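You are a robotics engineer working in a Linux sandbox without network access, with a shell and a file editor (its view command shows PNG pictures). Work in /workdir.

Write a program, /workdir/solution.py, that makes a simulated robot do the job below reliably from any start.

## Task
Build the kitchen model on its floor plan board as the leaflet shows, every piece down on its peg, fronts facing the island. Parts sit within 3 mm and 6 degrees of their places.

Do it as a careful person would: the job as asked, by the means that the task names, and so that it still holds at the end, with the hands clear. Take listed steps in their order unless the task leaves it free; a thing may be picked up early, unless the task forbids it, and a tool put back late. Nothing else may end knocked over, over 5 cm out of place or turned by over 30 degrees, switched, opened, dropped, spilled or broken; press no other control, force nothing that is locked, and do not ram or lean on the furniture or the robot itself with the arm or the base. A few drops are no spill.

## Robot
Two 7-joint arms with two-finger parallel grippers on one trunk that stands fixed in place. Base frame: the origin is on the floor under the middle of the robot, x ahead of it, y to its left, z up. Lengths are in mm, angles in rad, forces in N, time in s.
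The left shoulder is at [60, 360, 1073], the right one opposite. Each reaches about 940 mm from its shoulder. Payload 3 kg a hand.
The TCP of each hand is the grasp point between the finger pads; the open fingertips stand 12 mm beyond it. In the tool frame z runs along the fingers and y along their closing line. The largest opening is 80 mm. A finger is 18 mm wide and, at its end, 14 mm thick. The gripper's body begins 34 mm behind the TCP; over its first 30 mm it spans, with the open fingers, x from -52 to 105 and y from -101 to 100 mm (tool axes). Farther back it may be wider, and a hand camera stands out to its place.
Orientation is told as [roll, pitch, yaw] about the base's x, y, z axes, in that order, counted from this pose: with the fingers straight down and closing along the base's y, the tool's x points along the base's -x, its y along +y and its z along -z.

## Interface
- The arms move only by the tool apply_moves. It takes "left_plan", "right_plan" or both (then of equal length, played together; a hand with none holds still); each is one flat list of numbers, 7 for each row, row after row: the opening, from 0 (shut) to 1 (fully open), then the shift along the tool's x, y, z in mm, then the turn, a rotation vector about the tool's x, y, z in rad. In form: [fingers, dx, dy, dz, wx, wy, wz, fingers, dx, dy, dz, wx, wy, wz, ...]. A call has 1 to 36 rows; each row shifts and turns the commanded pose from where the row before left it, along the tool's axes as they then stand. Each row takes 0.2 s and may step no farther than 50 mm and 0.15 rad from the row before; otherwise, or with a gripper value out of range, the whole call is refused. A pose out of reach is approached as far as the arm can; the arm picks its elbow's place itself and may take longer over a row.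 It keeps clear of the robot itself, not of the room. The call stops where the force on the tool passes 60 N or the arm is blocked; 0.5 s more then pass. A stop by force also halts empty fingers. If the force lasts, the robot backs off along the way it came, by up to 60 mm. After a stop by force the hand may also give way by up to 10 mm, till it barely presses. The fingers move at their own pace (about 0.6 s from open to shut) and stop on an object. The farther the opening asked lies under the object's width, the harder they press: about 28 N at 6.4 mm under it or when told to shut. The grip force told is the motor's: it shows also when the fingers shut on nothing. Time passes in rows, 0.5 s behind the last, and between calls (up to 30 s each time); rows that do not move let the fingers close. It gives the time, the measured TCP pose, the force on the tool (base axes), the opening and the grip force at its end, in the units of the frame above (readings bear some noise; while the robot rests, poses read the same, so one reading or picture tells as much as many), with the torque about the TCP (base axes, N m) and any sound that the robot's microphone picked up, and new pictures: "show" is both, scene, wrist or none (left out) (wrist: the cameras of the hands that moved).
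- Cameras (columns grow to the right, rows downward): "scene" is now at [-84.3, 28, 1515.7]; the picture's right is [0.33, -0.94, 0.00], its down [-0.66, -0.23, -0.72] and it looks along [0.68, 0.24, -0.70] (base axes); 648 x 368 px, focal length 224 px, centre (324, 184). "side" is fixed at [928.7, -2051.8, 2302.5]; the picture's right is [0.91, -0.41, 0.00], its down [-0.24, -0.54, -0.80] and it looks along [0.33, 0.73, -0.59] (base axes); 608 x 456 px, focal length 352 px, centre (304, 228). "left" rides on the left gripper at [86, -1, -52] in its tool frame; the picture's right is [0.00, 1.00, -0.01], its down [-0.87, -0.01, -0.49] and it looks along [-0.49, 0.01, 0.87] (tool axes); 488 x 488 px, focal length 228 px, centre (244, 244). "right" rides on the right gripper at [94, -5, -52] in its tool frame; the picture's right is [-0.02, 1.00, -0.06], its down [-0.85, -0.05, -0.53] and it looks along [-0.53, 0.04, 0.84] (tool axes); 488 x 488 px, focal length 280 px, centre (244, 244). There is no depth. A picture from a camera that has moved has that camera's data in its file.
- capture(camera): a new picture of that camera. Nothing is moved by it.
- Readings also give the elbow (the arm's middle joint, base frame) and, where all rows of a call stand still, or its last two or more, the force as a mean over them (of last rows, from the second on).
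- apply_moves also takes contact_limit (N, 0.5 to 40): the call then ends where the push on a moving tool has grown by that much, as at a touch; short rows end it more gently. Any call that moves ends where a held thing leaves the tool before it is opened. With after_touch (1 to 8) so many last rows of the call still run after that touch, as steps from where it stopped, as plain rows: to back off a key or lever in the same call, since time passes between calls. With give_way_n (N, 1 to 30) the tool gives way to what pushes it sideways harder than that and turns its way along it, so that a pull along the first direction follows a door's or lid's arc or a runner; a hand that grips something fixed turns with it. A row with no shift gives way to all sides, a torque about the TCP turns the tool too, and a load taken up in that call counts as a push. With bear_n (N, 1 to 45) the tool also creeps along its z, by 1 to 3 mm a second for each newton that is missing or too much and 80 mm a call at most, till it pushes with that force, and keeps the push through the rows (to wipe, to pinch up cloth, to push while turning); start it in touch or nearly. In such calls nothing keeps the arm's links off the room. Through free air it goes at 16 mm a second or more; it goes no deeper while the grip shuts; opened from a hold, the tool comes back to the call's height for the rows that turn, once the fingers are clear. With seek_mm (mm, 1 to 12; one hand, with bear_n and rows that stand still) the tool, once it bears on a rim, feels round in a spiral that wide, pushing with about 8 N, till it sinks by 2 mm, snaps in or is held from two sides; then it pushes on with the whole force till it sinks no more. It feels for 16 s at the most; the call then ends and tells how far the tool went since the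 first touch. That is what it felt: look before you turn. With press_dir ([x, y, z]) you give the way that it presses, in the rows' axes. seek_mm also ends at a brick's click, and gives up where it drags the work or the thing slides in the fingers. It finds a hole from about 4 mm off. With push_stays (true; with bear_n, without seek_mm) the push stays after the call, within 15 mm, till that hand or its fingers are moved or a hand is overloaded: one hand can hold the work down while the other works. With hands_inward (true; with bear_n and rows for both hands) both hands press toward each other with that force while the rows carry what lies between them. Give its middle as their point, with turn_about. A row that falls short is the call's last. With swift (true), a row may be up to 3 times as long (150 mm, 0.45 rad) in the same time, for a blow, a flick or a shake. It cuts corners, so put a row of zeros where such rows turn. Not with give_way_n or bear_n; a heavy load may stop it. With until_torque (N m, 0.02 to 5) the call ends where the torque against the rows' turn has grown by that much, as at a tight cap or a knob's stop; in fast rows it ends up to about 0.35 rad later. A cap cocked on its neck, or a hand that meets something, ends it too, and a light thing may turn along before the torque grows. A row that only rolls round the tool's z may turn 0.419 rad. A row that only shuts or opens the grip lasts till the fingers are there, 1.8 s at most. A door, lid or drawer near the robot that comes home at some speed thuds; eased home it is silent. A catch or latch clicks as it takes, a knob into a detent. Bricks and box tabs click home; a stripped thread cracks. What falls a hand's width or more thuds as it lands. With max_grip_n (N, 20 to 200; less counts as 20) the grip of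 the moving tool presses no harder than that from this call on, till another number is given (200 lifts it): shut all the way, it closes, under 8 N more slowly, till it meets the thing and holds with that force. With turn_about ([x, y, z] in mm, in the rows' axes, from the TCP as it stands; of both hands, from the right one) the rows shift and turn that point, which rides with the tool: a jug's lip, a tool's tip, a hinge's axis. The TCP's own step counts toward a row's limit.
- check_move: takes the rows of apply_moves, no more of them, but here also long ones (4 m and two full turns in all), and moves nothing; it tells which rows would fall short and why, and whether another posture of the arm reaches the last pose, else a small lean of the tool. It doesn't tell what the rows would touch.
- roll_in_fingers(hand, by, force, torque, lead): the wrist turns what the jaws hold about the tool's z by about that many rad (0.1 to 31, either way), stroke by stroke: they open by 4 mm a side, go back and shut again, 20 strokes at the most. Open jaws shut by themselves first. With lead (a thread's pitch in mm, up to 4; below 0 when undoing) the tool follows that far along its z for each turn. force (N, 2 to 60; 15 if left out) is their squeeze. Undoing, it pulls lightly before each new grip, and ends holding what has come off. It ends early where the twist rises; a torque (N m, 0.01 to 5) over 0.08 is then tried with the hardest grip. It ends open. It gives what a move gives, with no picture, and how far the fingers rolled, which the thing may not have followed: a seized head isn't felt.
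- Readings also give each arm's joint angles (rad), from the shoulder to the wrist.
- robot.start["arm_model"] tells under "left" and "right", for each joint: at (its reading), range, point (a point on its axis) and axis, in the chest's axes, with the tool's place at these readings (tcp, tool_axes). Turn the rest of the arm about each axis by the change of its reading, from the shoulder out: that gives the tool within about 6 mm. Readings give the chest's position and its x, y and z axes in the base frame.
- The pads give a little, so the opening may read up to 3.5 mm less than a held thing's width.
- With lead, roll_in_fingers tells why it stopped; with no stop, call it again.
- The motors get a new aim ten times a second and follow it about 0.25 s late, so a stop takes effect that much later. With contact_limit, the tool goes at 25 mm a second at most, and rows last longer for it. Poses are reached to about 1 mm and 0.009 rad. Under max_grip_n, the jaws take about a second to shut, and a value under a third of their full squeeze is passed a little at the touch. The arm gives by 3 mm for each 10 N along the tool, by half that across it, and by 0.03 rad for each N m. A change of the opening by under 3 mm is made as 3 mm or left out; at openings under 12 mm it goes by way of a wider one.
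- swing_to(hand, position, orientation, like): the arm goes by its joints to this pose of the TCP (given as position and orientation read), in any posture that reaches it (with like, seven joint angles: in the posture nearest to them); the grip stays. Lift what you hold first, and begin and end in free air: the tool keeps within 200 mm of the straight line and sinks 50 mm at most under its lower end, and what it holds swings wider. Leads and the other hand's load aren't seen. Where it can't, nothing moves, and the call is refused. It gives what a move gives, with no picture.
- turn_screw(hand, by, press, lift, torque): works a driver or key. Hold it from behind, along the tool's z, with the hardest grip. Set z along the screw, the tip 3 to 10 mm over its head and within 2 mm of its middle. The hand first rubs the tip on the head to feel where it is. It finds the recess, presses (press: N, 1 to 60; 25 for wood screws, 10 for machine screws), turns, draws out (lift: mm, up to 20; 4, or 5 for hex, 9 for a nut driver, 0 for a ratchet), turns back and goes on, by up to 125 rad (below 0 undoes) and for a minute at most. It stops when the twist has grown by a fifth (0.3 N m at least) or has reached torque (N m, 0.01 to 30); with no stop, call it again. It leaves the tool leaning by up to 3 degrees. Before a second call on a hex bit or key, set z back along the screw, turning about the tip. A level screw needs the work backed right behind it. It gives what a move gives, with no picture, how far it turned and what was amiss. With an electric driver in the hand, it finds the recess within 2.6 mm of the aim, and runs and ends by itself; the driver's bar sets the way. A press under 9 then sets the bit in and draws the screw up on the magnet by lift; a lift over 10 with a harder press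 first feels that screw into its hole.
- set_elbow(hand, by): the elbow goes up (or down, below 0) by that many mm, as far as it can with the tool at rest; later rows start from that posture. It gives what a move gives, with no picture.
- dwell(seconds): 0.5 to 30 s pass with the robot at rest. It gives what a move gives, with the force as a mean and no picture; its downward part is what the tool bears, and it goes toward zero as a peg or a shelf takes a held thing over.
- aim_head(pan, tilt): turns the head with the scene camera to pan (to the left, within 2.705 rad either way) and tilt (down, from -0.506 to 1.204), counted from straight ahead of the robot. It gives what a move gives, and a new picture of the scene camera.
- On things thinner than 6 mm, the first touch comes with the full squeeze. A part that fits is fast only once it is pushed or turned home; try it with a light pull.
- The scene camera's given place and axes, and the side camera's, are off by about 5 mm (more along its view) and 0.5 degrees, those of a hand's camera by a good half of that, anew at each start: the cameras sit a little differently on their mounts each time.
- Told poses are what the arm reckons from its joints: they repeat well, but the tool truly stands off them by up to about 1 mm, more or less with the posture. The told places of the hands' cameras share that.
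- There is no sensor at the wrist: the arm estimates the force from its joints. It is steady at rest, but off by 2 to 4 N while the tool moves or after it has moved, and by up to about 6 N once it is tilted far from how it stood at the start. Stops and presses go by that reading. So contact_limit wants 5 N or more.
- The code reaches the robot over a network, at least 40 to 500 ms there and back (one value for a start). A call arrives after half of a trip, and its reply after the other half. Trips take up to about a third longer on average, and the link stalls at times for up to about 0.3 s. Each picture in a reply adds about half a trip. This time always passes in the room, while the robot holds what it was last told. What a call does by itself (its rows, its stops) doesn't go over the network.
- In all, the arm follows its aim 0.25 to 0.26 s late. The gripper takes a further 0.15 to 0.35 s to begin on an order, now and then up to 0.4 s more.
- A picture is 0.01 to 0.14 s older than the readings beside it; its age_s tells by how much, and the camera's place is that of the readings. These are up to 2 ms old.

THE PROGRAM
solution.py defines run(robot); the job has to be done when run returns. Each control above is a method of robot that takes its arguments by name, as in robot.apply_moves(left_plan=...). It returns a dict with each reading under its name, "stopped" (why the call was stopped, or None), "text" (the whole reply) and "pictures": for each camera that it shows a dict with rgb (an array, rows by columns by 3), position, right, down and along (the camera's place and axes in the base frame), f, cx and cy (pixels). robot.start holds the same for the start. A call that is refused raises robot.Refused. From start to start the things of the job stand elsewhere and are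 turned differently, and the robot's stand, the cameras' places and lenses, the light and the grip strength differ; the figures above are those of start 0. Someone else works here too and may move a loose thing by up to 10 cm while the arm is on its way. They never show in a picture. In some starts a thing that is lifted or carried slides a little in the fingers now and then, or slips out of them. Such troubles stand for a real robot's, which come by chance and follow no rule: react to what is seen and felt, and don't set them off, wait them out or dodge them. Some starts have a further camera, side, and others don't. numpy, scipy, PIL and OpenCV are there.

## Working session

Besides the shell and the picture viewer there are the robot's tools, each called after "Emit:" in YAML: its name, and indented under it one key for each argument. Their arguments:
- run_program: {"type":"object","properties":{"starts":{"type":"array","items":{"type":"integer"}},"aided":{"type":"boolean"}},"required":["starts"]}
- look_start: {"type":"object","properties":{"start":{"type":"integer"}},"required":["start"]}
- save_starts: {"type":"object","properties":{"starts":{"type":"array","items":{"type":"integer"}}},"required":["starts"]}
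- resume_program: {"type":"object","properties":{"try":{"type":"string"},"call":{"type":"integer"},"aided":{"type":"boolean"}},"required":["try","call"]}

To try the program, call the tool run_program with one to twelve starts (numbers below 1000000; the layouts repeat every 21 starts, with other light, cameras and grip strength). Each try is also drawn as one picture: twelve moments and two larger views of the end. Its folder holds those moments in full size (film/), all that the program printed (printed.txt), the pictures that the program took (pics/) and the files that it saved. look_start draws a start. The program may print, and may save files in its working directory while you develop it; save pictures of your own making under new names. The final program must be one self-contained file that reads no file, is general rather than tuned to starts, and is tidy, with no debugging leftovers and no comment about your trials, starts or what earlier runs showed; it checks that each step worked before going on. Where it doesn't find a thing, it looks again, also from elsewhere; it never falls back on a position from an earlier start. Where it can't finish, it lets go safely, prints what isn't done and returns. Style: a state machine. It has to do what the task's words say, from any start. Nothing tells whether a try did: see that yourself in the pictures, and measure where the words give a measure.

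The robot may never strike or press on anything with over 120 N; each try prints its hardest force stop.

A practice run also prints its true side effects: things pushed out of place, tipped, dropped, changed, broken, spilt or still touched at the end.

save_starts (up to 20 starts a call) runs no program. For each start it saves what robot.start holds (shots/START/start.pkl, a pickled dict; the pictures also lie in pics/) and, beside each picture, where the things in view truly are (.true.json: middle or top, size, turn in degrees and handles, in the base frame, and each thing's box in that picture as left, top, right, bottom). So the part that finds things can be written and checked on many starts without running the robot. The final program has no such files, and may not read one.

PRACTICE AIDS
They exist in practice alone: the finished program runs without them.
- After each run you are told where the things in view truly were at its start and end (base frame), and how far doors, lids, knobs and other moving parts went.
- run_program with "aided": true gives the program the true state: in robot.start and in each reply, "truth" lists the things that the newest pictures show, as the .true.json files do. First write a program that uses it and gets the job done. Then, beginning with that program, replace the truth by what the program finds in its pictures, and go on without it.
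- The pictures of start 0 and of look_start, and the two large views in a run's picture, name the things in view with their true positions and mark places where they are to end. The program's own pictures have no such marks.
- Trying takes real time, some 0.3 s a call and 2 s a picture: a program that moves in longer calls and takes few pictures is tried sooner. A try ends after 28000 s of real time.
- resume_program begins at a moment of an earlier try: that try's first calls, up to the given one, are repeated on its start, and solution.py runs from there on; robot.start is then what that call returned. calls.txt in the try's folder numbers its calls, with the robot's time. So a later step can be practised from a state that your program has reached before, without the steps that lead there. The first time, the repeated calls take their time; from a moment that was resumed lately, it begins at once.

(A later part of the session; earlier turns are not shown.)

```bash
cd /workdir/dev && cat src/00_head.py src/01_dev.py src/10_shapes.py src/15_model.py
```

```text
"""Builds the kitchen model on its floor plan board, in the order of the leaflet."""
import itertools

import cv2
import numpy as np
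from scipy import ndimage
from scipy.optimize import linear_sum_assignment
from scipy.spatial.transform import Rotation

HANDS = ("left", "right")
UP = np.array([0.0, 0.0, 1.0])
FINGERS_DOWN = np.diag([-1.0, 1.0, -1.0])


# ---------------------------------------------------------------- poses and boxes

def unit(v):
    v = np.asarray(v, float)
    return v / np.maximum(np.linalg.norm(v, axis=-1, keepdims=True), 1e-9)


def rot(vector):
    """Rotation matrix of a rotation vector."""
    return cv2.Rodrigues(np.array(vector, float))[0]


def rot_z(angle):
    c, s = np.cos(angle), np.sin(angle)
    return np.array([[c, -s, 0.0], [s, c, 0.0], [0.0, 0.0, 1.0]])


def rotvec(R):
    return Rotation.from_matrix(R).as_rotvec()


def pose(position=(0, 0, 0), R=None):
    T = np.eye(4)
    T[:3, 3] = position
    if R is not None:
        T[:3, :3] = R
    return T


def inv(T):
    return pose(-T[:3, :3].T @ T[:3, 3], T[:3, :3].T)


def apply(T, points):
    return np.asarray(points, float) @ T[:3, :3].T + T[:3, 3]


def shifted(T, by):
    return pose(by) @ T


def nudged(T, step, pivot=None):
    """T shifted by step[:3] and turned by step[3:] about the pivot, all in outer axes."""
    R = rot(step[3:])
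    pivot = T[:3, 3] if pivot is None else pivot
    return pose(R @ (T[:3, 3] - pivot) + pivot + step[:3], R @ T[:3, :3])


def yaw_of(T):
    return np.arctan2(T[1, 0], T[0, 0])


def wrap(angle):
    return (angle + np.pi) % (2 * np.pi) - np.pi


def apart(A, B):
    """Distance and angle between two poses."""
    cosine = (np.sum(A[:3, :3] * B[:3, :3]) - 1) / 2
    return np.linalg.norm(A[:3, 3] - B[:3, 3]), np.arccos(np.clip(cosine, -1, 1))


def between(A, B, share):
    R = A[:3, :3] @ rot(share * rotvec(A[:3, :3].T @ B[:3, :3]))
    return pose(A[:3, 3] + share * (B[:3, 3] - A[:3, 3]), R)


def nearest_on(path, T):
    """The pose of a path that lies nearest to T."""
    options = []
    for A, B in zip(path, path[1:]):
        step = B[:3, 3] - A[:3, 3]
        options.append(between(A, B, np.clip((T[:3, 3] - A[:3, 3]) @ step / (step @ step + 1e-9), 0, 1)))
    return min(options, key=lambda option: apart(option, T)[0])


def ramp(value, none, full):
    return np.clip((value - none) / (full - none), 0, 1)


CORNER_SIGNS = np.array(list(itertools.product((-1.0, 1.0), repeat=3)))


class Boxes:
    """A set of oriented boxes: centres, axes (as columns) and half sizes."""

    def __init__(self, centres=(), axes=(), halves=()):
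        self.centres = np.reshape(centres, (-1, 3))
        self.axes = np.reshape(axes, (-1, 3, 3))
        self.halves = np.reshape(halves, (-1, 3))

    @staticmethod
    def spanning(*spans):
        """Boxes from (x0, x1, y0, y1, z0, z1) spans."""
        spans = np.reshape(np.array(spans, float), (-1, 3, 2))
        return Boxes(spans.mean(2), [np.eye(3)] * len(spans), np.abs(spans[..., 1] - spans[..., 0]) / 2)

    @staticmethod
    def union(sets):
        sets = [Boxes()] + list(sets)
        return Boxes(*(np.concatenate([getattr(b, k) for b in sets]) for k in ("centres", "axes", "halves")))

    def __len__(self):
        return len(self.centres)

    def __add__(self, other):
        return Boxes.union([self, other])

    def __getitem__(self, which):
        return Boxes(self.centres[which], self.axes[which], self.halves[which])

    def at(self, T, scale=1.0):
        return Boxes(apply(T, self.centres * scale), T[:3, :3] @ self.axes, self.halves * scale)

    def at_each(self, poses):
        """Copies of the boxes at each of the poses, pose after pose."""
        R = poses[:, None, :3, :3]
        return Boxes((R @ self.centres[..., None])[..., 0] + poses[:, None, :3, 3], R @ self.axes,
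                     np.tile(self.halves, (len(poses), 1)))

    def grown(self, by):
        return Boxes(self.centres, self.axes, self.halves + by)

    def corners(self):
        return self.centres[:, None] + (CORNER_SIGNS * self.halves[:, None]) @ self.axes.transpose(0, 2, 1)

    def extents(self):
        return (np.abs(self.axes) @ self.halves[..., None])[..., 0]

    def top(self):
        return np.max(self.centres[:, 2] + self.extents()[:, 2])

    def bottom(self):
        return np.min(self.centres[:, 2] - self.extents()[:, 2])

    def hide(self, eye, points):
        """Which points lie behind one of the boxes, seen from the eye."""
        if not len(self) or not len(points):
            return np.zeros(len(points), bool)
        rays = points - eye
        towards = self.centres - eye
        along = np.clip(towards @ rays.T / np.sum(rays * rays, 1), 0, 1)
        miss = np.sum(towards ** 2, 1)[:, None] - 2 * along * (towards @ rays.T) + along ** 2 * np.sum(rays * rays, 1)
        box, ray = np.nonzero(miss < np.sum(self.halves ** 2, 1)[:, None])
        start = -np.einsum("ni,nij->nj", towards[box], self.axes[box])
        slope = 1 / (np.einsum("ni,nij->nj", rays[ray], self.axes[box]) + 1e-9)
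        a, b = (-self.halves[box] - start) * slope, (self.halves[box] - start) * slope
        enter, leave = np.minimum(a, b).max(1), np.maximum(a, b).min(1)
        hidden = np.zeros(len(points), bool)
        hidden[ray[(enter < leave) & (enter < 1) & (leave > 0)]] = True
        return hidden

    def distances(self, points):
        """How far each point is from the nearest box."""
        local = np.einsum("pbi,bij->pbj", points[:, None] - self.centres, self.axes)
        return np.linalg.norm(np.maximum(np.abs(local) - self.halves, 0), axis=2).min(1, initial=1e3)

    def gaps(self, other, far=60.0):
        """For each pair of boxes a lower bound of the distance, at most `far`; below 0 they overlap."""
        offset = other.centres[None] - self.centres[:, None]
        gaps = (np.abs(offset) - self.extents()[:, None] - other.extents()[None]).max(2, initial=-1e9)
        i, j = np.nonzero(gaps < far)
        if len(i):
            A, B = self.axes[i].transpose(0, 2, 1), other.axes[j].transpose(0, 2, 1)
            crossed = np.cross(A[:, :, None], B[:, None]).reshape(-1, 9, 3) + 1e-4 * A[:, :1]
            lines = np.concatenate([A, B, unit(crossed), unit(offset[i, j] + 1e-4)[:, None]], 1)
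            reach = (np.abs(lines @ self.axes[i]) @ self.halves[i][..., None]
                     + np.abs(lines @ other.axes[j]) @ other.halves[j][..., None])
            gaps[i, j] = np.maximum(gaps[i, j], (np.abs(lines @ offset[i, j][..., None]) - reach).max((1, 2)))
        return np.minimum(gaps, far)

    def gap(self, other, far=60.0):
        return self.gaps(other, far).min(initial=far)
import sys, time, pickle  #DEV
np.set_printoptions(precision=2, suppress=True, linewidth=200)  #DEV
LOG = [sys.stdout]  #DEV
def log(*a):  #DEV
    print(*[np.round(x, 3) if isinstance(x, (float, tuple)) else x for x in a], file=LOG[0], flush=True)  #DEV
def six(T):  #DEV
    return np.concatenate([T[:3, 3], np.degrees(rotvec(T[:3, :3]))])  #DEV


# ---------------------------------------------------------------- shapes

def rectangle(width, depth, x=0.0, y=0.0):
    return np.array([[-1, -1], [1, -1], [1, 1], [-1, 1]]) * [width / 2, depth / 2] + [x, y]


def circle(radius, x=0.0, y=0.0, sides=16):
    angles = np.arange(sides) * 2 * np.pi / sides
    return radius * np.stack([np.cos(angles), np.sin(angles)], 1) + [x, y]


def lifted(polygon, height):
    return np.column_stack([polygon, np.full(len(polygon), float(height))])


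def spread_over(corners, step):
    """Points spread over a flat convex face."""
    if len(corners) > 4:
        middle = corners.mean(0)
        return np.concatenate([[middle], 0.7 * corners[::2] + 0.3 * middle, 0.4 * corners[1::2] + 0.6 * middle])
    a, b, c, d = corners
    across, upward = (max(1, round(np.linalg.norm(side) / step)) for side in (b - a, d - a))
    return np.array([(1 - v) * (a + u * (b - a)) + v * (d + u * (c - d))
                     for u in (np.arange(across) + 0.5) / across for v in (np.arange(upward) + 0.5) / upward])


class Shape:
    """A rigid thing: edges, skin and marks to find it by, and boxes to keep clear of."""

    def __init__(self, spacing=3.0):
        self.spacing = spacing
        self.boxes, self.cores = Boxes(), Boxes()
        self.samples = np.zeros((0, 6, 3))      # point, tangent, two face normals, two ways into those faces
        self.tones = np.zeros(0, "U5")
        self.skin, self.skin_tones = np.zeros((0, 2, 3)), np.zeros(0, "U5")     # point and normal
        self.marks = None                       # points of a printed face, its normal, and which points are light
        self.key = None                         # the box and tone of its most telling part
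        self.hull = np.zeros((0, 3))

    @property
    def middle(self):
        return (self.hull.min(0) + self.hull.max(0)) / 2

    @property
    def size(self):
        return np.ptp(self.hull, axis=0)

    def edge(self, a, b, faces, tone):
        """Adds an edge between two faces (normal, middle); a face with a zero normal never counts."""
        faces = sorted(faces, key=lambda face: not face[0].any())
        count = max(1, int(round(np.linalg.norm(b - a) / self.spacing)))
        tangent = unit(b - a)
        ways = [unit(middle - a - tangent * (tangent @ (middle - a))) for _, middle in faces]
        rows = [[a + (b - a) * (i + 0.5) / count, tangent, faces[0][0], faces[1][0], *ways] for i in range(count)]
        self.samples = np.concatenate([self.samples, rows])
        self.tones = np.concatenate([self.tones, [tone] * count])

    def cover(self, points, normal, tone):
        self.skin = np.concatenate([self.skin, [[point, normal] for point in points]])
        self.skin_tones = np.concatenate([self.skin_tones, [tone] * len(points)])

    def prism(self, polygon, z0, z1, tone=None, joined=(0, 0, 0), upper=None):
        """Adds an upright convex prism. Its face towards `joined` lies against a part of another tone."""
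        low, high = lifted(polygon, z0), lifted(polygon if upper is None else upper, z1)
        (x0, y0, _), (x1, y1, _) = np.minimum(low, high).min(0), np.maximum(low, high).max(0)
        box = Boxes.spanning((x0, x1, y0, y1, z0, z1))
        self.boxes += box
        self.hull = np.concatenate([self.hull, low, high])
        inner = np.minimum(np.ptp(low, axis=0), np.ptp(high, axis=0)) / 2 * (1 if len(low) == 4 else 0.7)
        self.cores += Boxes(box.centres, box.axes, [inner[0] - 0.3, inner[1] - 0.3, (z1 - z0) / 2 - 0.1])
        if not tone:
            return self
        quads = np.stack([low, np.roll(low, -1, 0), np.roll(high, -1, 0), high], 1)
        faces = []
        for corners in (*quads, low[::-1], high):
            normal = unit(np.cross(corners[1] - corners[0], corners[-1] - corners[0]))
            shown = normal @ joined < 0.9
            faces.append((normal * shown, corners.mean(0)))
            if shown:
                self.cover(spread_over(corners, 3 * self.spacing), normal, tone)
        for i, (a, b, c, d) in enumerate(quads):
            self.edge(a, b, (faces[i], faces[-2]), tone)
            self.edge(d, c, (faces[i], faces[-1]), tone)
            self.edge(a, d, (faces[i], faces[(i - 1) % len(quads)]), tone)
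        if tone != "plain" and self.key is None:
            self.key = box, tone
        return self

    def printed(self, polygon, height, tone="line"):
        """Adds the rim of a patch, or a thin dark line around it, on a level face."""
        ring = lifted(polygon, height)
        for a, b in zip(ring, np.roll(ring, -1, 0)):
            self.edge(a, b, ((UP, ring.mean(0)), (0 * UP, ring.mean(0))), tone)
        return self

    def fronted(self, patches, top):
        """Adds a front's pattern. Each patch (x, width, z0, z1) turns dark to light, or light to dark again."""
        half = self.size[0] / 2 - 2
        x, z = (v.ravel() for v in np.meshgrid(np.arange(-half, half + 0.1, 1.0), np.arange(3, top - 2, 1.0)))
        light = sum((np.abs(x - at) <= width / 2) & (z >= z0) & (z <= z1) for at, width, z0, z1 in patches) % 2
        self.marks = np.column_stack([x, np.full(len(x), self.hull[:, 1].min()), z]), np.array([0, -1.0, 0]), light
        near = np.linalg.norm(self.skin[:, None, 0] - self.marks[0][light > 0], axis=2).min(1) < 2
        self.skin, self.skin_tones = self.skin[~near], self.skin_tones[~near]
        return self

    def outline(self, eye):
        """Samples with exactly one of their faces turned to the eye: points, tangents, inward ways, tones."""
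        facing = np.einsum("nfi,ni->nf", self.samples[:, 2:4], unit(eye - self.samples[:, 0]))
        first = facing[:, 0] > 0
        bare = ~self.samples[:, 3].any(1)
        pick = (first != (facing[:, 1] > 0)) & ~(bare & (facing[:, 0] < 0.1))
        rows = self.samples[pick]
        return rows[:, 0], rows[:, 1], np.where(first[pick, None], rows[:, 4], rows[:, 5]), self.tones[pick]


def hand_boxes(gap):
    """The gripper in its tool frame, without the camera: two fingertips, two finger roots, then the body."""
    half = gap / 2
    fingers = [(-9, 9, side * half, side * (half + 14.5), -8, 12) for side in (-1, 1)]
    roots = [(-11, 11, side * (half + 7), side * (half + 27), -34, -8) for side in (-1, 1)]
    return Boxes.spanning(*fingers, *roots, (-22, 22, -104, 103, -65, -34), (-30, 30, -106, 103, -125, -65),
                          (-53, -22, -16, 16, -82, -45), (-44, 44, -44, 44, -310, -105), (-72, 0, -76, 76, -158, -112))


# ---------------------------------------------------------------- the kit, at its nominal size
# A piece's frame stands on its underside: x along its width, its front towards -y.
# The board's frame has x along the back row and y towards that row.

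BOARD_SIZE, BOARD_TOP = (270, 210), 12.0
PEG_INSET, PEG_HEIGHT, PIN_RADIUS = 11.2, 6.5, 2.7
DEPTH, LOW, TALL = 30.0, 46.0, 108.0
TABLE_SIZE, USUAL_HEIGHT = (606, 958), 740.0

CABINETS = {    # width, height, then x, y and turn on the board
    "corner": (32, LOW, -106, 68.5, 0), "narrow cabinet": (38, LOW, -70, 68.5, 0),
    "drawers": (26, LOW, -37, 68.5, 0), "dishwasher": (29, LOW, -107, 38, np.pi / 2),
    "sink": (44, LOW, -107, 0.5, np.pi / 2), "wide cabinet": (54, LOW, -107, -49.5, np.pi / 2),
    "microwave": (30, TALL, -8, 68.5, 0), "fridge": (52, TALL, 34, 68.5, 0),
    "oven": (35, TALL, 78.5, 68.5, 0), "pantry": (25, TALL, 109.5, 68.5, 0)}
SEATS = {name: pose((x, y, BOARD_TOP), rot_z(turn)) for name, (_, _, x, y, turn) in CABINETS.items()}
SEATS.update({"wall": pose((-73, 92.5, BOARD_TOP)), "island": pose((12, -15.5, BOARD_TOP)),
              "slab": pose((12, -19, BOARD_TOP + 37)), "hob": pose((12, -4.5, BOARD_TOP + 47.5)),
              "bowl": pose((12, -31.7, BOARD_TOP + 47.5)),
              "left stool": pose((-9, -71.5, BOARD_TOP)), "right stool": pose((33, -71.5, BOARD_TOP))})
FOOTPRINTS = {name: (sizes[0], DEPTH) for name, sizes in CABINETS.items()}
FOOTPRINTS.update({"wall": (98, 16), "island": (76, 44)})
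STOOLS = ("left stool", "right stool")
ORDER = ("corner", "narrow cabinet", "drawers", "dishwasher", "sink", "wide cabinet", "wall", "microwave", "fridge",
         "oven", "pantry", "island", "slab", "bowl", "hob", *STOOLS)
FRONTS = {      # handles and panels: x, width, lower and upper end
    "narrow cabinet": [(-3.5, 2, 25, 38), (3.5, 2, 25, 38)], "sink": [(-3.5, 2, 25, 38), (3.5, 2, 25, 38)],
    "drawers": [(0, 13, 35, 37), (0, 13, 22, 24), (0, 13, 10, 12)], "dishwasher": [(0, 27, 4.5, 36)],
    "wide cabinet": [(-13, 2, 25, 38), (5, 2, 25, 38), (23, 2, 25, 38)], "pantry": [(8, 2, 42, 64)],
    "microwave": [(0, 27, 55, 79), (-2.8, 16, 60.5, 74), (9, 4, 60.5, 74)],
    "oven": [(0, 32, 16.5, 81), (0, 22, 51, 66), (0, 22, 23, 37.5)],
    "fridge": [(0, 48, 91, 104), (0, 2, 5, 90.5), (-3.5, 2, 43, 64), (3.5, 2, 43, 64)]}


def peg_outline(name, inset):
    width, depth = FOOTPRINTS[name]
    return apply(SEATS[name], lifted(rectangle(width - inset, depth - inset), 0))[:, :2]


def board_shape():
    shape = Shape(4.0).prism(rectangle(*BOARD_SIZE), 0, BOARD_TOP)
    for name in FOOTPRINTS:
        shape.printed(peg_outline(name, 0.5), BOARD_TOP)
        shape.prism(peg_outline(name, PEG_INSET), BOARD_TOP, BOARD_TOP + (15 if name == "wall" else 5.4), "wood")
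    for name in STOOLS:
        shape.printed(circle(9.7, *SEATS[name][:2, 3]), BOARD_TOP)
        shape.prism(circle(PIN_RADIUS, *SEATS[name][:2, 3], sides=8), BOARD_TOP, BOARD_TOP + 5, "wood")
    return shape


def cabinet_shape(name):
    width, height = CABINETS[name][:2]
    outline = rectangle(width, DEPTH)
    if height == TALL:
        shape, top = Shape().prism(outline, 0, TALL, "dark"), TALL
    else:
        top = LOW - 3.5
        shape = Shape().prism(outline, 0, top, "dark", UP).prism(outline, top, LOW, "stone", -UP)
    return shape.fronted(FRONTS[name], top) if name in FRONTS else shape


def island_shape():
    shape = Shape().prism(rectangle(76, 44), 0, 43, "dark")
    rims = [span for side in (-1, 1) for span in ((27.5 * side, 38 * side, -22, 22, 36, 43),
                                                  (-38, 38, 13.8 * side, 22 * side, 36, 43))]
    shape.boxes = Boxes.spanning((-38, 38, -22, 22, 0, 36.5), *rims)
    return shape


def slab_shape():
    x = np.linspace(-41, 41, 7)
    plate = np.concatenate([np.column_stack([x, -28.5 + 7 * (x / 41) ** 2]),
                            [[41.1, 3], [41, 28.5], [14, 28.6], [-14, 28.6], [-41, 28.5], [-41.1, 3]]])
    return (Shape(2.0).prism(rectangle(54, 26, 0, 3.5), 0, 6).prism(plate, 6, 10.5, "stone")
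            .prism(rectangle(35, 12, 0, 14.5), 10.5, 15, "wood").prism(circle(2.5, 0, -12.7, 8), 10.5, 15, "wood"))


def hob_shape():
    shape = Shape(2.5).prism(rectangle(50, 24), 0, 9, "plain").printed(rectangle(11.5, 18), 9, "dark")
    for x, y in itertools.product((-15, 15), (-5, 5)):
        shape.printed(circle(4.3, x, y, 8), 9, "dark")
    shape.key = shape.boxes, "stone"
    return shape


SHAPES = {name: cabinet_shape(name) for name in CABINETS}
SHAPES.update({
    "wall": Shape(4.0).prism(rectangle(98, 16), 0, TALL, "plain").prism(rectangle(98, 14, 0, -15), 68, TALL, "dark",
                                                                        (0, 1, 0)),
    "island": island_shape(), "slab": slab_shape(), "hob": hob_shape(),
    "bowl": Shape().prism(circle(7.5), 0, 8, "blue").prism(circle(9), 8, 15, "blue"),
    "rest": Shape(4.0).prism(rectangle(107, 53.5), 0, 12, "wood").prism(rectangle(87, 5), 12, 28)})
SHAPES.update(dict.fromkeys(STOOLS, Shape().prism(circle(9.5), 0, 9, "plain").prism(circle(2.5, sides=8), 9, 31, "plain")
                            .prism(circle(10), 31, 38, "red")))
BOARD = board_shape()
TABLE = Shape(12.0).prism(rectangle(*TABLE_SIZE), -1, 0, "plain")
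LEAFLET = Boxes.spanning((0, 160, -485, -15, 0, 310)).at(pose((100, 0, 0), rot([0, 0.52, 0])))
ROOM = LEAFLET.at(pose((-42, 0, 0))) + Boxes.spanning(      # round the table: the room's wall and other tables' things
    (-1500, 1500, 478, 700, -700, 1500), (-200, 900, -900, -560, -40, 320), (303, 900, -900, 480, -40, 320))


def turns_alike(name):
    """In how many turns about its upright axis a piece looks and fits the same."""
    return 24 if name in ("bowl", *STOOLS) else 2 if name in ("corner", "island", "hob", "rest") else 1


def resting_turns(name):
    """The ways a piece can rest on a level top, upright first."""
    rolls = {"wall": (0, 78, 88, 98, -90), "slab": (0, 180), "bowl": (0, 80, 180), "rest": (0,)}.get(
        name, (0, 90, 180) if turns_alike(name) > 1 else (0, 90, -90, 180))
    sideways = () if turns_alike(name) > 2 or name in ("slab", "rest", "hob") else (90, -90)[:3 - turns_alike(name)]
    return [rot([np.radians(a), 0, 0]) for a in rolls] + [rot([0, np.radians(a), 0]) for a in sideways]
```

```bash
cd /workdir/dev && cat src/20_edges.py src/30_find.py src/35_hunt.py
```

```text
# ---------------------------------------------------------------- pictures and edge fitting

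class Shot:
    """A picture of a hand camera. `mount` is that camera's calibration, shared by all its shots."""

    def __init__(self, picture, mount, tool, blockers):
        self.rgb, self.mount, self.tool, self.blockers = np.asarray(picture["rgb"]), mount, tool, blockers
        u, _, v = np.linalg.svd(np.array([picture["right"], picture["down"], picture["along"]], float).T)
        self.told = pose(picture["position"], u @ v)
        self.f, self.centre = picture["f"], np.array([picture["cx"] - 0.5, picture["cy"] - 0.5])
        self.white = np.percentile(self.rgb[::8, ::8], 60, axis=(0, 1))
        self._channels, self._likeness = {}, {}

    @property
    def camera(self):
        return self.told @ pose(self.mount[:3], rot(self.mount[3:6]))

    @property
    def eye(self):
        return self.camera[:3, 3]

    def project(self, points, camera=None):
        local = apply(inv(self.camera if camera is None else camera), points)
        return self.centre + self.f * local[..., :2] / np.maximum(local[..., 2:], 1e-3)

    def rays(self, pixels):
        local = (np.asarray(pixels, float) - self.centre) / self.f
        return np.concatenate([local, np.ones_like(local[..., :1])], -1) @ self.camera[:3, :3].T

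    def on_plane(self, pixels, height):
        rays = self.rays(pixels)
        return self.eye + rays * (height - self.eye[2]) / np.minimum(rays[..., 2:], -1e-3)

    def frames(self, pixels, border=3):
        return np.all((pixels > border) & (pixels < np.array(self.rgb.shape[1::-1]) - 1 - border), -1)

    def sees(self, points, blockers=Boxes(), border=3):
        seen = self.frames(self.project(points), border)
        seen[seen] = ~(self.blockers + blockers).hide(self.eye, points[seen])
        return seen

    def channel(self, name):
        """The picture as brightness, as colour, or as the likeness to one of the model's tones."""
        if name not in self._channels:
            rgb = self.rgb.astype(np.float32)
            if name == "colour":
                return rgb
            if name == "grey":
                image = rgb.mean(2)
            else:
                r, g, b = cv2.split(cv2.GaussianBlur(rgb, (0, 0), 0.6))
                high, low = {"wood": (r, b), "red": (r, g), "blue": (b, r)}[name]
                image = (high - low) / (high + low + 30)
            self._channels[name] = image
        return self._channels[name]

    def balance(self, table):
        """Takes the table's colour in this picture for white."""
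        x, y = np.array(TABLE_SIZE) / 2
        pixels = np.mgrid[4:self.rgb.shape[1]:8, 4:self.rgb.shape[0]:8].reshape(2, -1).T
        points = self.on_plane(pixels, table[2, 3])
        seen = np.all(np.abs(apply(inv(table), points)[:, :2]) < [x, y], 1) & self.sees(points, LEAFLET.at(table))
        if seen.sum() > 100:
            self.white = np.percentile(self.rgb[pixels[seen, 1], pixels[seen, 0]], 62, axis=0)
        return self

    def likeness(self, tone):
        """How much each pixel looks like a surface of that tone, from 0 to 1."""
        if tone not in self._likeness:
            r, g, b = cv2.split(cv2.GaussianBlur(np.float32(self.rgb / self.white), (0, 0), 0.7))
            grey = (r + g + b) / 3
            if tone == "stone":
                grain = np.sqrt(np.abs(cv2.cornerMinEigenVal(np.log(grey + 0.25), 5)))
                image = ramp(cv2.GaussianBlur(grain, (0, 0), 1.5), 0.025, 0.06)
            elif tone == "wood":
                image = ramp((r - b) / (r + b + 0.2), 0.08, 0.16) * ramp(r, 0.3, 0.45) * (1 - self.likeness("red"))
            elif tone == "red":
                image = ramp((r - g) / (r + g + 0.2), 0.2, 0.3)
            elif tone == "blue":
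                image = ramp((b - r) / (r + b + 0.2), 0.1, 0.22)
            else:
                image = ramp(grey, 0.65, 0.42) if tone == "dark" else ramp(grey, 0.35, 0.55)
            self._likeness[tone] = image
        return self._likeness[tone]

    def free_of(self, boxes):
        """A mask of the pixels that show neither the hand nor one of the boxes."""
        mask = np.ones(self.rgb.shape[:2], np.float32)
        corners = (self.blockers + boxes).corners()
        ahead = apply(inv(self.camera), corners)[..., 2].max(1) > 5
        for outline in np.clip(self.project(corners[ahead]), -2e4, 2e4):
            cv2.fillConvexPoly(mask, cv2.convexHull(np.int32(np.round(outline))), 0)
        return mask


def sample(image, pixels):
    """Bilinear values of an image at an array of pixels."""
    flat = np.clip(pixels, -9, 9999).reshape(-1, 2).astype(np.float32)
    padded = np.concatenate([flat, np.zeros((512 - len(flat) % 512, 2), np.float32)]).reshape(-1, 512, 2)
    values = cv2.remap(image, padded, None, cv2.INTER_LINEAR, borderMode=cv2.BORDER_REPLICATE)
    return values.reshape((-1,) + image.shape[2:])[:len(flat)].reshape(pixels.shape[:-1] + image.shape[2:])


def edge_response(shot, tone, pixels, normals, offsets):
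    """How much the picture looks like the edge of that tone at each offset along the outward normals.

    The offsets step by half a pixel. A response over 1 is a clear edge.
    """
    wide = np.concatenate([offsets[0] + np.arange(-4, 0) / 2, offsets, offsets[-1] + np.arange(1, 5) / 2])
    sideways = np.array([-1.0, 0.0, 1.0])[:, None, None, None] * (normals[:, None, ::-1] * [1, -1])
    name = {"dark": "grey", "line": "grey", "plain": "colour"}.get(tone, tone)
    profile = sample(shot.channel(name), pixels[:, None] + wide[:, None] * normals[:, None] + sideways).mean(0)
    step = profile[:, 5:-3] - profile[:, 3:-5]
    if tone == "line":
        sides = np.minimum(profile[:, 7:-1], profile[:, 1:-7]) * 0.5 + (profile[:, 7:-1] + profile[:, 1:-7]) * 0.25
        return (sides - profile[:, 4:-4]) / (0.06 * profile.mean(1, keepdims=True) + 2)
    if tone == "dark":
        inside = ndimage.uniform_filter1d(profile[:, :-8], 3, axis=1)
        return step / (0.08 * profile.max(1, keepdims=True) + 4) * (inside < 0.72 * profile[:, 8:] + 0.1 * step)
    if tone == "plain":
        return np.linalg.norm(step, axis=2) / (0.04 * profile.mean((1, 2))[:, None] + 4)
    return -step / 0.035


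def find_edges(shot, tone, pixels, normals, reach):
    """Offsets along the normals of the best edges within reach, and which were found at all."""
    offsets = np.arange(-np.ceil(reach * 2) - 1, np.ceil(reach * 2) + 2) / 2
    response = edge_response(shot, tone, pixels, normals, offsets)
    before, here, after = response[:, :-2], response[:, 1:-1], response[:, 2:]
    peaks = (here >= before) & (here > after) & (here > 1)
    merit = peaks * np.sqrt(np.abs(here)) * np.exp(-0.5 * (offsets[1:-1] / reach) ** 2)
    best = np.arange(len(pixels)), merit.argmax(1)
    bend = np.minimum(before[best] - 2 * here[best] + after[best], -1e-6)
    return offsets[1:-1][best[1]] + np.clip(0.25 * (before[best] - after[best]) / bend, -0.25, 0.25), peaks[best]


def outline_in(shot, shape, T, scale, blockers):
    """The shape's visible edge samples in a shot: own points, tones, pixels and outward normals."""
    eye = apply(inv(T), shot.eye) / scale
    points, tangents, inwards, tones = shape.outline(eye)
    world = apply(T, points * scale)
    seen = shot.sees(world, blockers, 4) & (tones != "stone")
    seen[seen] = ~shape.cores.hide(eye, points[seen])
    points, tones, world = points[seen], tones[seen], world[seen]
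    pixels, ahead, inside = shot.project(
        np.array([world, world + tangents[seen] @ T[:3, :3].T, world + inwards[seen] @ T[:3, :3].T]))
    normals = unit((ahead - pixels)[:, ::-1] * [1, -1])
    normals[np.sum(normals * (inside - pixels), 1) > 0] *= -1
    return points, tones, pixels, normals


class Match:
    """The edges of a shape that were found in one shot."""

    def __init__(self, shot, shape, T, scale, blockers, reach):
        points, tones, pixels, normals = outline_in(shot, shape, T, scale, blockers)
        offsets, found = np.zeros(len(points)), np.zeros(len(points), bool)
        for tone in set(tones):
            pick = tones == tone
            offsets[pick], found[pick] = find_edges(shot, tone, pixels[pick], normals[pick], reach)
        self.shot, self.expected = shot, len(points)
        self.points, self.normals, self.offsets = points[found], normals[found], offsets[found]
        self.targets = np.sum(pixels * normals, 1)[found] + self.offsets

    def errors(self, T, scale, camera=None):
        return np.sum(self.shot.project(apply(T, self.points * scale), camera) * self.normals, 1) - self.targets


def robust_solve(errors, x, spread, width, rounds=3):
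    """Gauss-Newton with a redescending loss of that width (px) and a prior of that spread around zero."""
    free = np.flatnonzero(spread)
    x = np.array(x, float)
    now = errors(x)
    slopes = np.array([(errors(x + 1e-3 * spread[i] * np.eye(len(x))[i]) - now) / 1e-3 for i in free]).T
    for _ in range(rounds):
        weights = 2.0 / (1 + (now / width) ** 2) ** 2
        normal = slopes.T @ (slopes * weights[:, None]) + np.eye(len(free))
        step = -np.linalg.solve(normal, slopes.T @ (weights * now) + x[free] / spread[free])
        x[free] += step * spread[free]
        now = now + slopes @ step
    return x


def agreement(shots, shape, T, scale, blockers=Boxes(), slack=1.2):
    """The share of a shape's visible edges that the shots show at that pose, and how many are visible."""
    matches = [Match(shot, shape, T, scale, blockers, slack) for shot in shots]
    expected = sum(m.expected for m in matches)
    return sum(np.sum(np.abs(m.offsets) < slack) for m in matches) / max(expected, 1), expected


def skin_likeness(shots, shape, T, scale, blockers):
    """How far the shape's visible faces have their tones at that pose, from 0 to 1."""
    values = [[0.5]]
    for shot in shots:
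        eye = apply(inv(T), shot.eye) / scale
        points, normals = shape.skin[:, 0], shape.skin[:, 1]
        world = apply(T, points * scale)
        seen = (np.sum(unit(eye - points) * normals, 1) > 0.25) & shot.sees(world, blockers)
        seen[seen] = ~shape.cores.hide(eye, points[seen])
        for tone in set(shape.skin_tones[seen]):
            values.append(sample(shot.likeness(tone), shot.project(world[seen & (shape.skin_tones == tone)])))
    return np.concatenate(values).mean()


def front_likeness(shots, shape, T, scale, blockers):
    """The correlation of the shape's front with the shots, and how well that front is in view (0 to 1)."""
    if shape.marks is None:
        return 0.0, 0.0
    points, normal, light = shape.marks
    world, total, weights = apply(T, points * scale), 0.0, 1e-6
    for shot in shots:
        ray = shot.eye - world.mean(0)
        facing = unit(ray) @ T[:3, :3] @ normal
        if facing > 0.2:
            seen = shot.sees(world, blockers)
            if min(seen[light > 0].mean(), seen[light == 0].mean()) > 0.45:
                grey = sample(shot.channel("grey"), shot.project(world[seen])) / shot.white.mean()
                weight = (facing * shot.f / np.linalg.norm(ray)) ** 2
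                total += weight * np.cov(grey, light[seen])[0, 1] / (np.hypot(grey.std(), 0.02) * light[seen].std())
                weights += weight
    return total / weights, min(1.0, weights / 0.15)


def merit_of(shots, shape, T, scale, blockers):
    """How well the shots show the shape at that pose: about 1 at best, under 0.3 where it isn't."""
    matches = [Match(shot, shape, T, scale, blockers, 2.0) for shot in shots]
    edges = sum(np.exp(-0.5 * m.offsets ** 2).sum() for m in matches) / (sum(m.expected for m in matches) + 8)
    likeness, in_view = front_likeness(shots, shape, T, scale, blockers)
    return edges * ramp(skin_likeness(shots, shape, T, scale, blockers), 0.3, 0.85) * (
        1 + 0.7 * in_view * (min(likeness, 0.8) - 0.5))


def fit_pose(shots, shape, T, scale, blockers, spread, reaches=(6, 3, 1.5), axes=np.eye(3)):
    """Moves a shape onto its edges in the shots; returns the pose and the stretch along its own axes.

    spread tells how far it may be off: three shifts and three turns in the given axes, and
    optionally three stretches. What has no spread is held.
    """
    spread = np.concatenate([spread, np.zeros(9 - len(spread))])
    pivot = apply(T, shape.middle * scale)

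    def moved(x):
        return nudged(T, np.concatenate([axes @ x[:3], axes @ x[3:6]]), pivot), scale * (1 + x[6:])

    x = np.zeros(9)
    for reach in reaches:
        matches = [m for m in (Match(shot, shape, *moved(x), blockers, reach) for shot in shots) if len(m.points)]
        if not matches:
            break
        cameras = [m.shot.camera for m in matches]

        def errors(x):
            placed = moved(x)
            return np.concatenate([m.errors(*placed, camera) for m, camera in zip(matches, cameras)])

        x = robust_solve(errors, x, spread, max(0.5 * reach, 0.7))
    return moved(x)[0], 1 + x[6:]


# ---------------------------------------------------------------- finding things

def level_grid(low, high, step, height):
    """Points of a level grid; rows run along y, columns along x."""
    x, y = np.meshgrid(np.arange(low[0], high[0], step), np.arange(low[1], high[1], step))
    return np.stack([x, y, np.full(x.shape, float(height))], -1)


def guess_board(shot, height):
    """Best match of the pegs' pattern in one shot, on a table of about that height: merit, pose, scale."""
    step, half = 4.0, 40
    grid = level_grid((100, -500), (1150, 800), step, height + BOARD_TOP + 4)
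    pixels = shot.project(grid)
    wood = sample(shot.channel("wood"), pixels)
    wood = np.clip(wood - cv2.morphologyEx(wood, cv2.MORPH_OPEN, np.ones((13, 13))), 0, 0.15) * shot.frames(pixels)
    best = (-1, None, None)
    for scale, yaw in itertools.product((0.93, 1.0, 1.07), np.radians(np.arange(0, 360, 5))):
        pattern = np.zeros((8 * half, 8 * half), np.float32)
        for name in FOOTPRINTS:
            outline = peg_outline(name, PEG_INSET) * scale @ rot_z(yaw)[:2, :2].T
            cv2.fillConvexPoly(pattern, np.int32(np.round((outline / step + half) * 4)), 1.0)
        pattern = cv2.resize(pattern, (2 * half, 2 * half), interpolation=cv2.INTER_AREA)
        pattern -= cv2.GaussianBlur(pattern, (0, 0), 4)
        _, merit, _, (column, row) = cv2.minMaxLoc(cv2.matchTemplate(wood, pattern, cv2.TM_CCORR))
        merit /= 0.15 * pattern[pattern > 0].sum()
        if merit > best[0]:
            best = (merit, pose((*grid[row + half, column + half, :2], height), rot_z(yaw)), scale)
    return best


def fit_board(shots, board, scale, blockers, reaches, mounts=()):
    """Refines the board's pose and the kit's scale; the given camera mounts are calibrated in place."""
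    spread = np.array([30, 30, 30, 0.1, 0.06] + [2, 2, 4, 0.007, 0.007, 0.007] * len(mounts))

    def moved(x):
        for i, mount in enumerate(mounts):
            mount[:] = x[5 + 6 * i:11 + 6 * i]
        return nudged(board, np.array([*x[:3], 0, 0, x[3]])), scale * (1 + x[4])

    x = np.concatenate([np.zeros(5), *mounts])
    for reach in reaches:
        matches = [Match(shot, BOARD, *moved(x), blockers, reach) for shot in shots]

        def errors(x):
            placed = moved(x)
            return np.concatenate([m.errors(*placed) for m in matches])

        x = robust_solve(errors, x, spread, max(0.5 * reach, 0.7))
    return moved(x)


def find_board(shots):
    """The board in pictures from afar, tried at several heights: agreement, pose and scale."""
    (_, guess, size), shot = max(((guess_board(shot, USUAL_HEIGHT), shot) for shot in shots), key=lambda g: g[0][0])
    fits = []
    for factor in np.linspace(0.9, 1.1, 9):
        board = pose(shot.eye + factor * (guess[:3, 3] - shot.eye), guess[:3, :3])
        board, scale = fit_board(shots, board, size * factor, Boxes(), (6, 4, 3))
        fits.append((agreement(shots, BOARD, board, scale, slack=1.5)[0], board, scale))
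    return max(fits, key=lambda fit: fit[0])


def guess_table(shots, board):
    """The table top's pose: the rectangle round the board that follows the most edges."""
    step = 5.0
    grid = level_grid(board[:2, 3] - 800, board[:2, 3] + 800, step, board[2, 3])
    strength, count = np.zeros((3,) + grid.shape[:2], np.float32), np.full(grid.shape[:2], 0.5, np.float32)
    for shot in shots:
        seen = ndimage.binary_erosion(shot.sees(grid.reshape(-1, 3)).reshape(grid.shape[:2]), iterations=3)
        image = cv2.GaussianBlur(np.log(sample(shot.channel("colour"), shot.project(grid)) + 20), (0, 0), 1.2)
        dy, dx = np.gradient(image, axis=(0, 1))
        tensor = np.array([dx * dx, dx * dy, dy * dy]).sum(3)
        strength += seen * tensor / (tensor[0] + tensor[2] + 0.03 ** 2)
        count += seen
    xx, xy, yy = strength / count
    best, half = (-1, None), 120
    for yaw in np.radians(np.arange(-40, 41, 1.0)):
        across = (xx - yy) * np.cos(2 * yaw) + 2 * xy * np.sin(2 * yaw)
        ring = np.int32(np.round(rectangle(*TABLE_SIZE) @ rot_z(yaw)[:2, :2].T / step + half))
        pattern = np.zeros((2 * half, 2 * half), np.float32)
        for i in range(4):
            cv2.line(pattern, ring[i - 1].tolist(), ring[i].tolist(), -1.0 if i % 2 else 1.0)
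        _, merit, _, (column, row) = cv2.minMaxLoc(cv2.matchTemplate(np.float32(across), pattern, cv2.TM_CCORR))
        merit /= np.abs(pattern).sum()
        if merit > best[0]:
            best = (merit, pose(grid[row + half, column + half], rot_z(yaw)))
    return best[1]


def resting(shape, scale, R, position):
    """The pose with that orientation whose lowest point is at the position's height, its middle above it."""
    offset = R @ shape.middle * scale
    offset[2] = (shape.hull * scale @ R[2]).min()
    return pose(position - offset, R)


def best_shots(shots, point, blockers, count=6):
    """A few shots that show the point from close by and from different sides."""
    shots = [shot for shot in shots if shot.sees(point[None], blockers, 12)[0]]
    rays = np.array([shot.eye - point for shot in shots]).reshape(-1, 3)
    worth, chosen = 1 / np.maximum(np.linalg.norm(rays, axis=1), 200), []
    for _ in range(min(count, len(shots))):
        i = worth.argmax()
        if chosen and worth[i] < 1 / 800:
            break
        chosen.append(shots[i])
        worth *= np.clip(np.linalg.norm(unit(rays) - unit(rays[i]), axis=1) / 0.6, 0, 1) ** 0.5
    return chosen


def sweep_scores(shots, shape, T, scale, shifts):
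    """A quick score of the shape's outline for each shift of the pose."""
    total, count = np.zeros(len(shifts)), np.full(len(shifts), 6.0)
    for shot in shots:
        eye = apply(inv(T), shot.eye) / scale
        points, tangents, inwards, tones = (part[::2] for part in shape.outline(eye))
        across = unit(np.cross(tangents, points - eye))
        across *= np.sign(np.sum(across * inwards, 1, keepdims=True))
        pairs = apply(T, scale * np.array([points + 2.2 * across,
                                           points - np.where(tones == "stone", 6, 3)[:, None] * across]))
        pixels = shot.project(pairs[:, :, None] + shifts)
        framed = shot.frames(pixels[1])
        for tone in set(tones):
            pick = tones == tone
            inside, outside = sample(shot.channel("grey") if tone == "plain" else shot.likeness(tone), pixels[:, pick])
            step = ramp(np.abs(inside - outside) / (inside + 20), 0.02, 0.12) if tone == "plain" else inside - outside
            total += np.sum(step * framed[pick], 0)
        count += framed.sum(0)
    return total / count


class Search:
    """Looks for pieces in a set of shots, wherever these show nothing that is known already."""

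    STEP = 3.0

    def __init__(self, shots, table, scale, known):
        self.shots, self.scale, self.known = shots, scale, known
        half = np.array(TABLE_SIZE) / 2 - 4
        self.grid = apply(table, level_grid(-half, half, self.STEP, 0)) * [1, 1, 0]
        self.free = [shot.free_of(known) for shot in shots]
        self._slices = {}

    def slice(self, tone, height):
        """For each place at that height, the share of the shots that show the tone there."""
        key = tone, 4 * round(height / 4)
        if key not in self._slices:
            points, total, weights = self.grid + key[1] * UP, 0.0, 0.03
            for shot, free in zip(self.shots, self.free):
                pixels = shot.project(points)
                weight = sample(free, pixels) * shot.frames(pixels)
                weight *= np.minimum(1, 300 / np.linalg.norm(points - shot.eye, axis=2)) ** 3
                image = shot.likeness(tone)
                total += weight * sample(np.maximum(image, shot.likeness("stone")) if tone == "dark" else image, pixels)
                weights += weight
            self._slices[key] = total / weights
        return self._slices[key]

    def spots(self, shape, T):
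        """Groups of places where the key part of a shape that rests like T could have its middle."""
        box, tone = shape.key
        box = box.at(T, self.scale)
        heights = [box.centres[0, 2] + share * box.extents()[0, 2] for share in (-0.55, 0.85)]
        filled = np.sqrt(self.slice(tone, heights[0]) * self.slice(tone, heights[1]))
        narrow, wide = np.sort(box.extents()[0, :2]) / self.STEP
        filled = ndimage.gaussian_filter(filled, 0.45 * narrow, mode="constant")
        likely = filled + ndimage.gaussian_filter(filled, 0.55 * wide, mode="constant") * (filled > 0.5)
        radius = max(4.0, 0.7 * wide) * self.STEP
        for _ in range(26):
            i = np.unravel_index(likely.argmax(), likely.shape)
            if likely[i] <= 0.5:
                break
            distances = np.linalg.norm(self.grid - self.grid[i], axis=2)
            yield self.grid[(distances < radius) & (filled > 0.7 * filled[i])]
            likely[distances < 1.7 * radius] = 0

    def guesses(self, name, R, floor):
        """Rough poses of a piece that rests with orientation R, bar a turn: score, pose and the shots used."""
        shape = SHAPES[name]
        T = resting(shape, self.scale, R, floor * UP)
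        T = shifted(T, -shape.key[0].at(T, self.scale).centres[0] * [1, 1, 0])
        alike = max(turns_alike(name), 2 * (name in CABINETS)) if abs(R[2, 2]) > 0.99 else 1
        step = min(0.26, 8 / np.linalg.norm(np.abs(R[:2]) @ shape.size))
        for cells in self.spots(shape, T):
            middle = cells.mean(0)
            shots = best_shots(self.shots, middle + apply(T, shape.middle * self.scale) * UP, self.known, 5)
            turned = [shifted(pose(R=rot_z(yaw)) @ T, middle) for yaw in np.arange(0, 6.2 / alike, step)]
            scores = np.array([sweep_scores(shots, shape, guess, self.scale, cells - middle) for guess in turned])
            i, j = np.unravel_index(scores.argmax(), scores.shape)
            yield scores[i, j], shifted(turned[i], cells[j] - middle), shots

    def settle(self, name, guess, shots):
        """The best fit near a guess, tried also turned by quarters: merit and pose."""
        shape, fits = SHAPES[name], []
        middle = apply(guess, shape.middle * self.scale)
        sides = np.sort(shape.size[np.argsort(np.abs(guess[2, :3]))[:2]])
        alike = turns_alike(name) if abs(guess[2, 2]) > 0.99 else 1
        for yaw in np.arange(0, 6.2 / alike, np.pi / 2 if sides[1] < 1.3 * sides[0] else np.pi):
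            T, _ = fit_pose(shots, shape, nudged(guess, np.array([0, 0, 0, 0, 0, yaw]), middle), self.scale, self.known,
                            [4, 4, 0, 0, 0, 0.15 * (alike < 3)], (4, 2.5, 1.5))
            fits.append((merit_of(shots, shape, T, self.scale, self.known), T))
        return max(fits, key=lambda fit: fit[0])

    def candidates(self, name, turns, floor, count):
        guesses = sorted((g for R in turns for g in self.guesses(name, R, floor)), key=lambda g: -g[0])[:count]
        return [self.settle(name, T, shots) for score, T, shots in guesses if score > max(0.15, 0.45 * guesses[0][0])]
```

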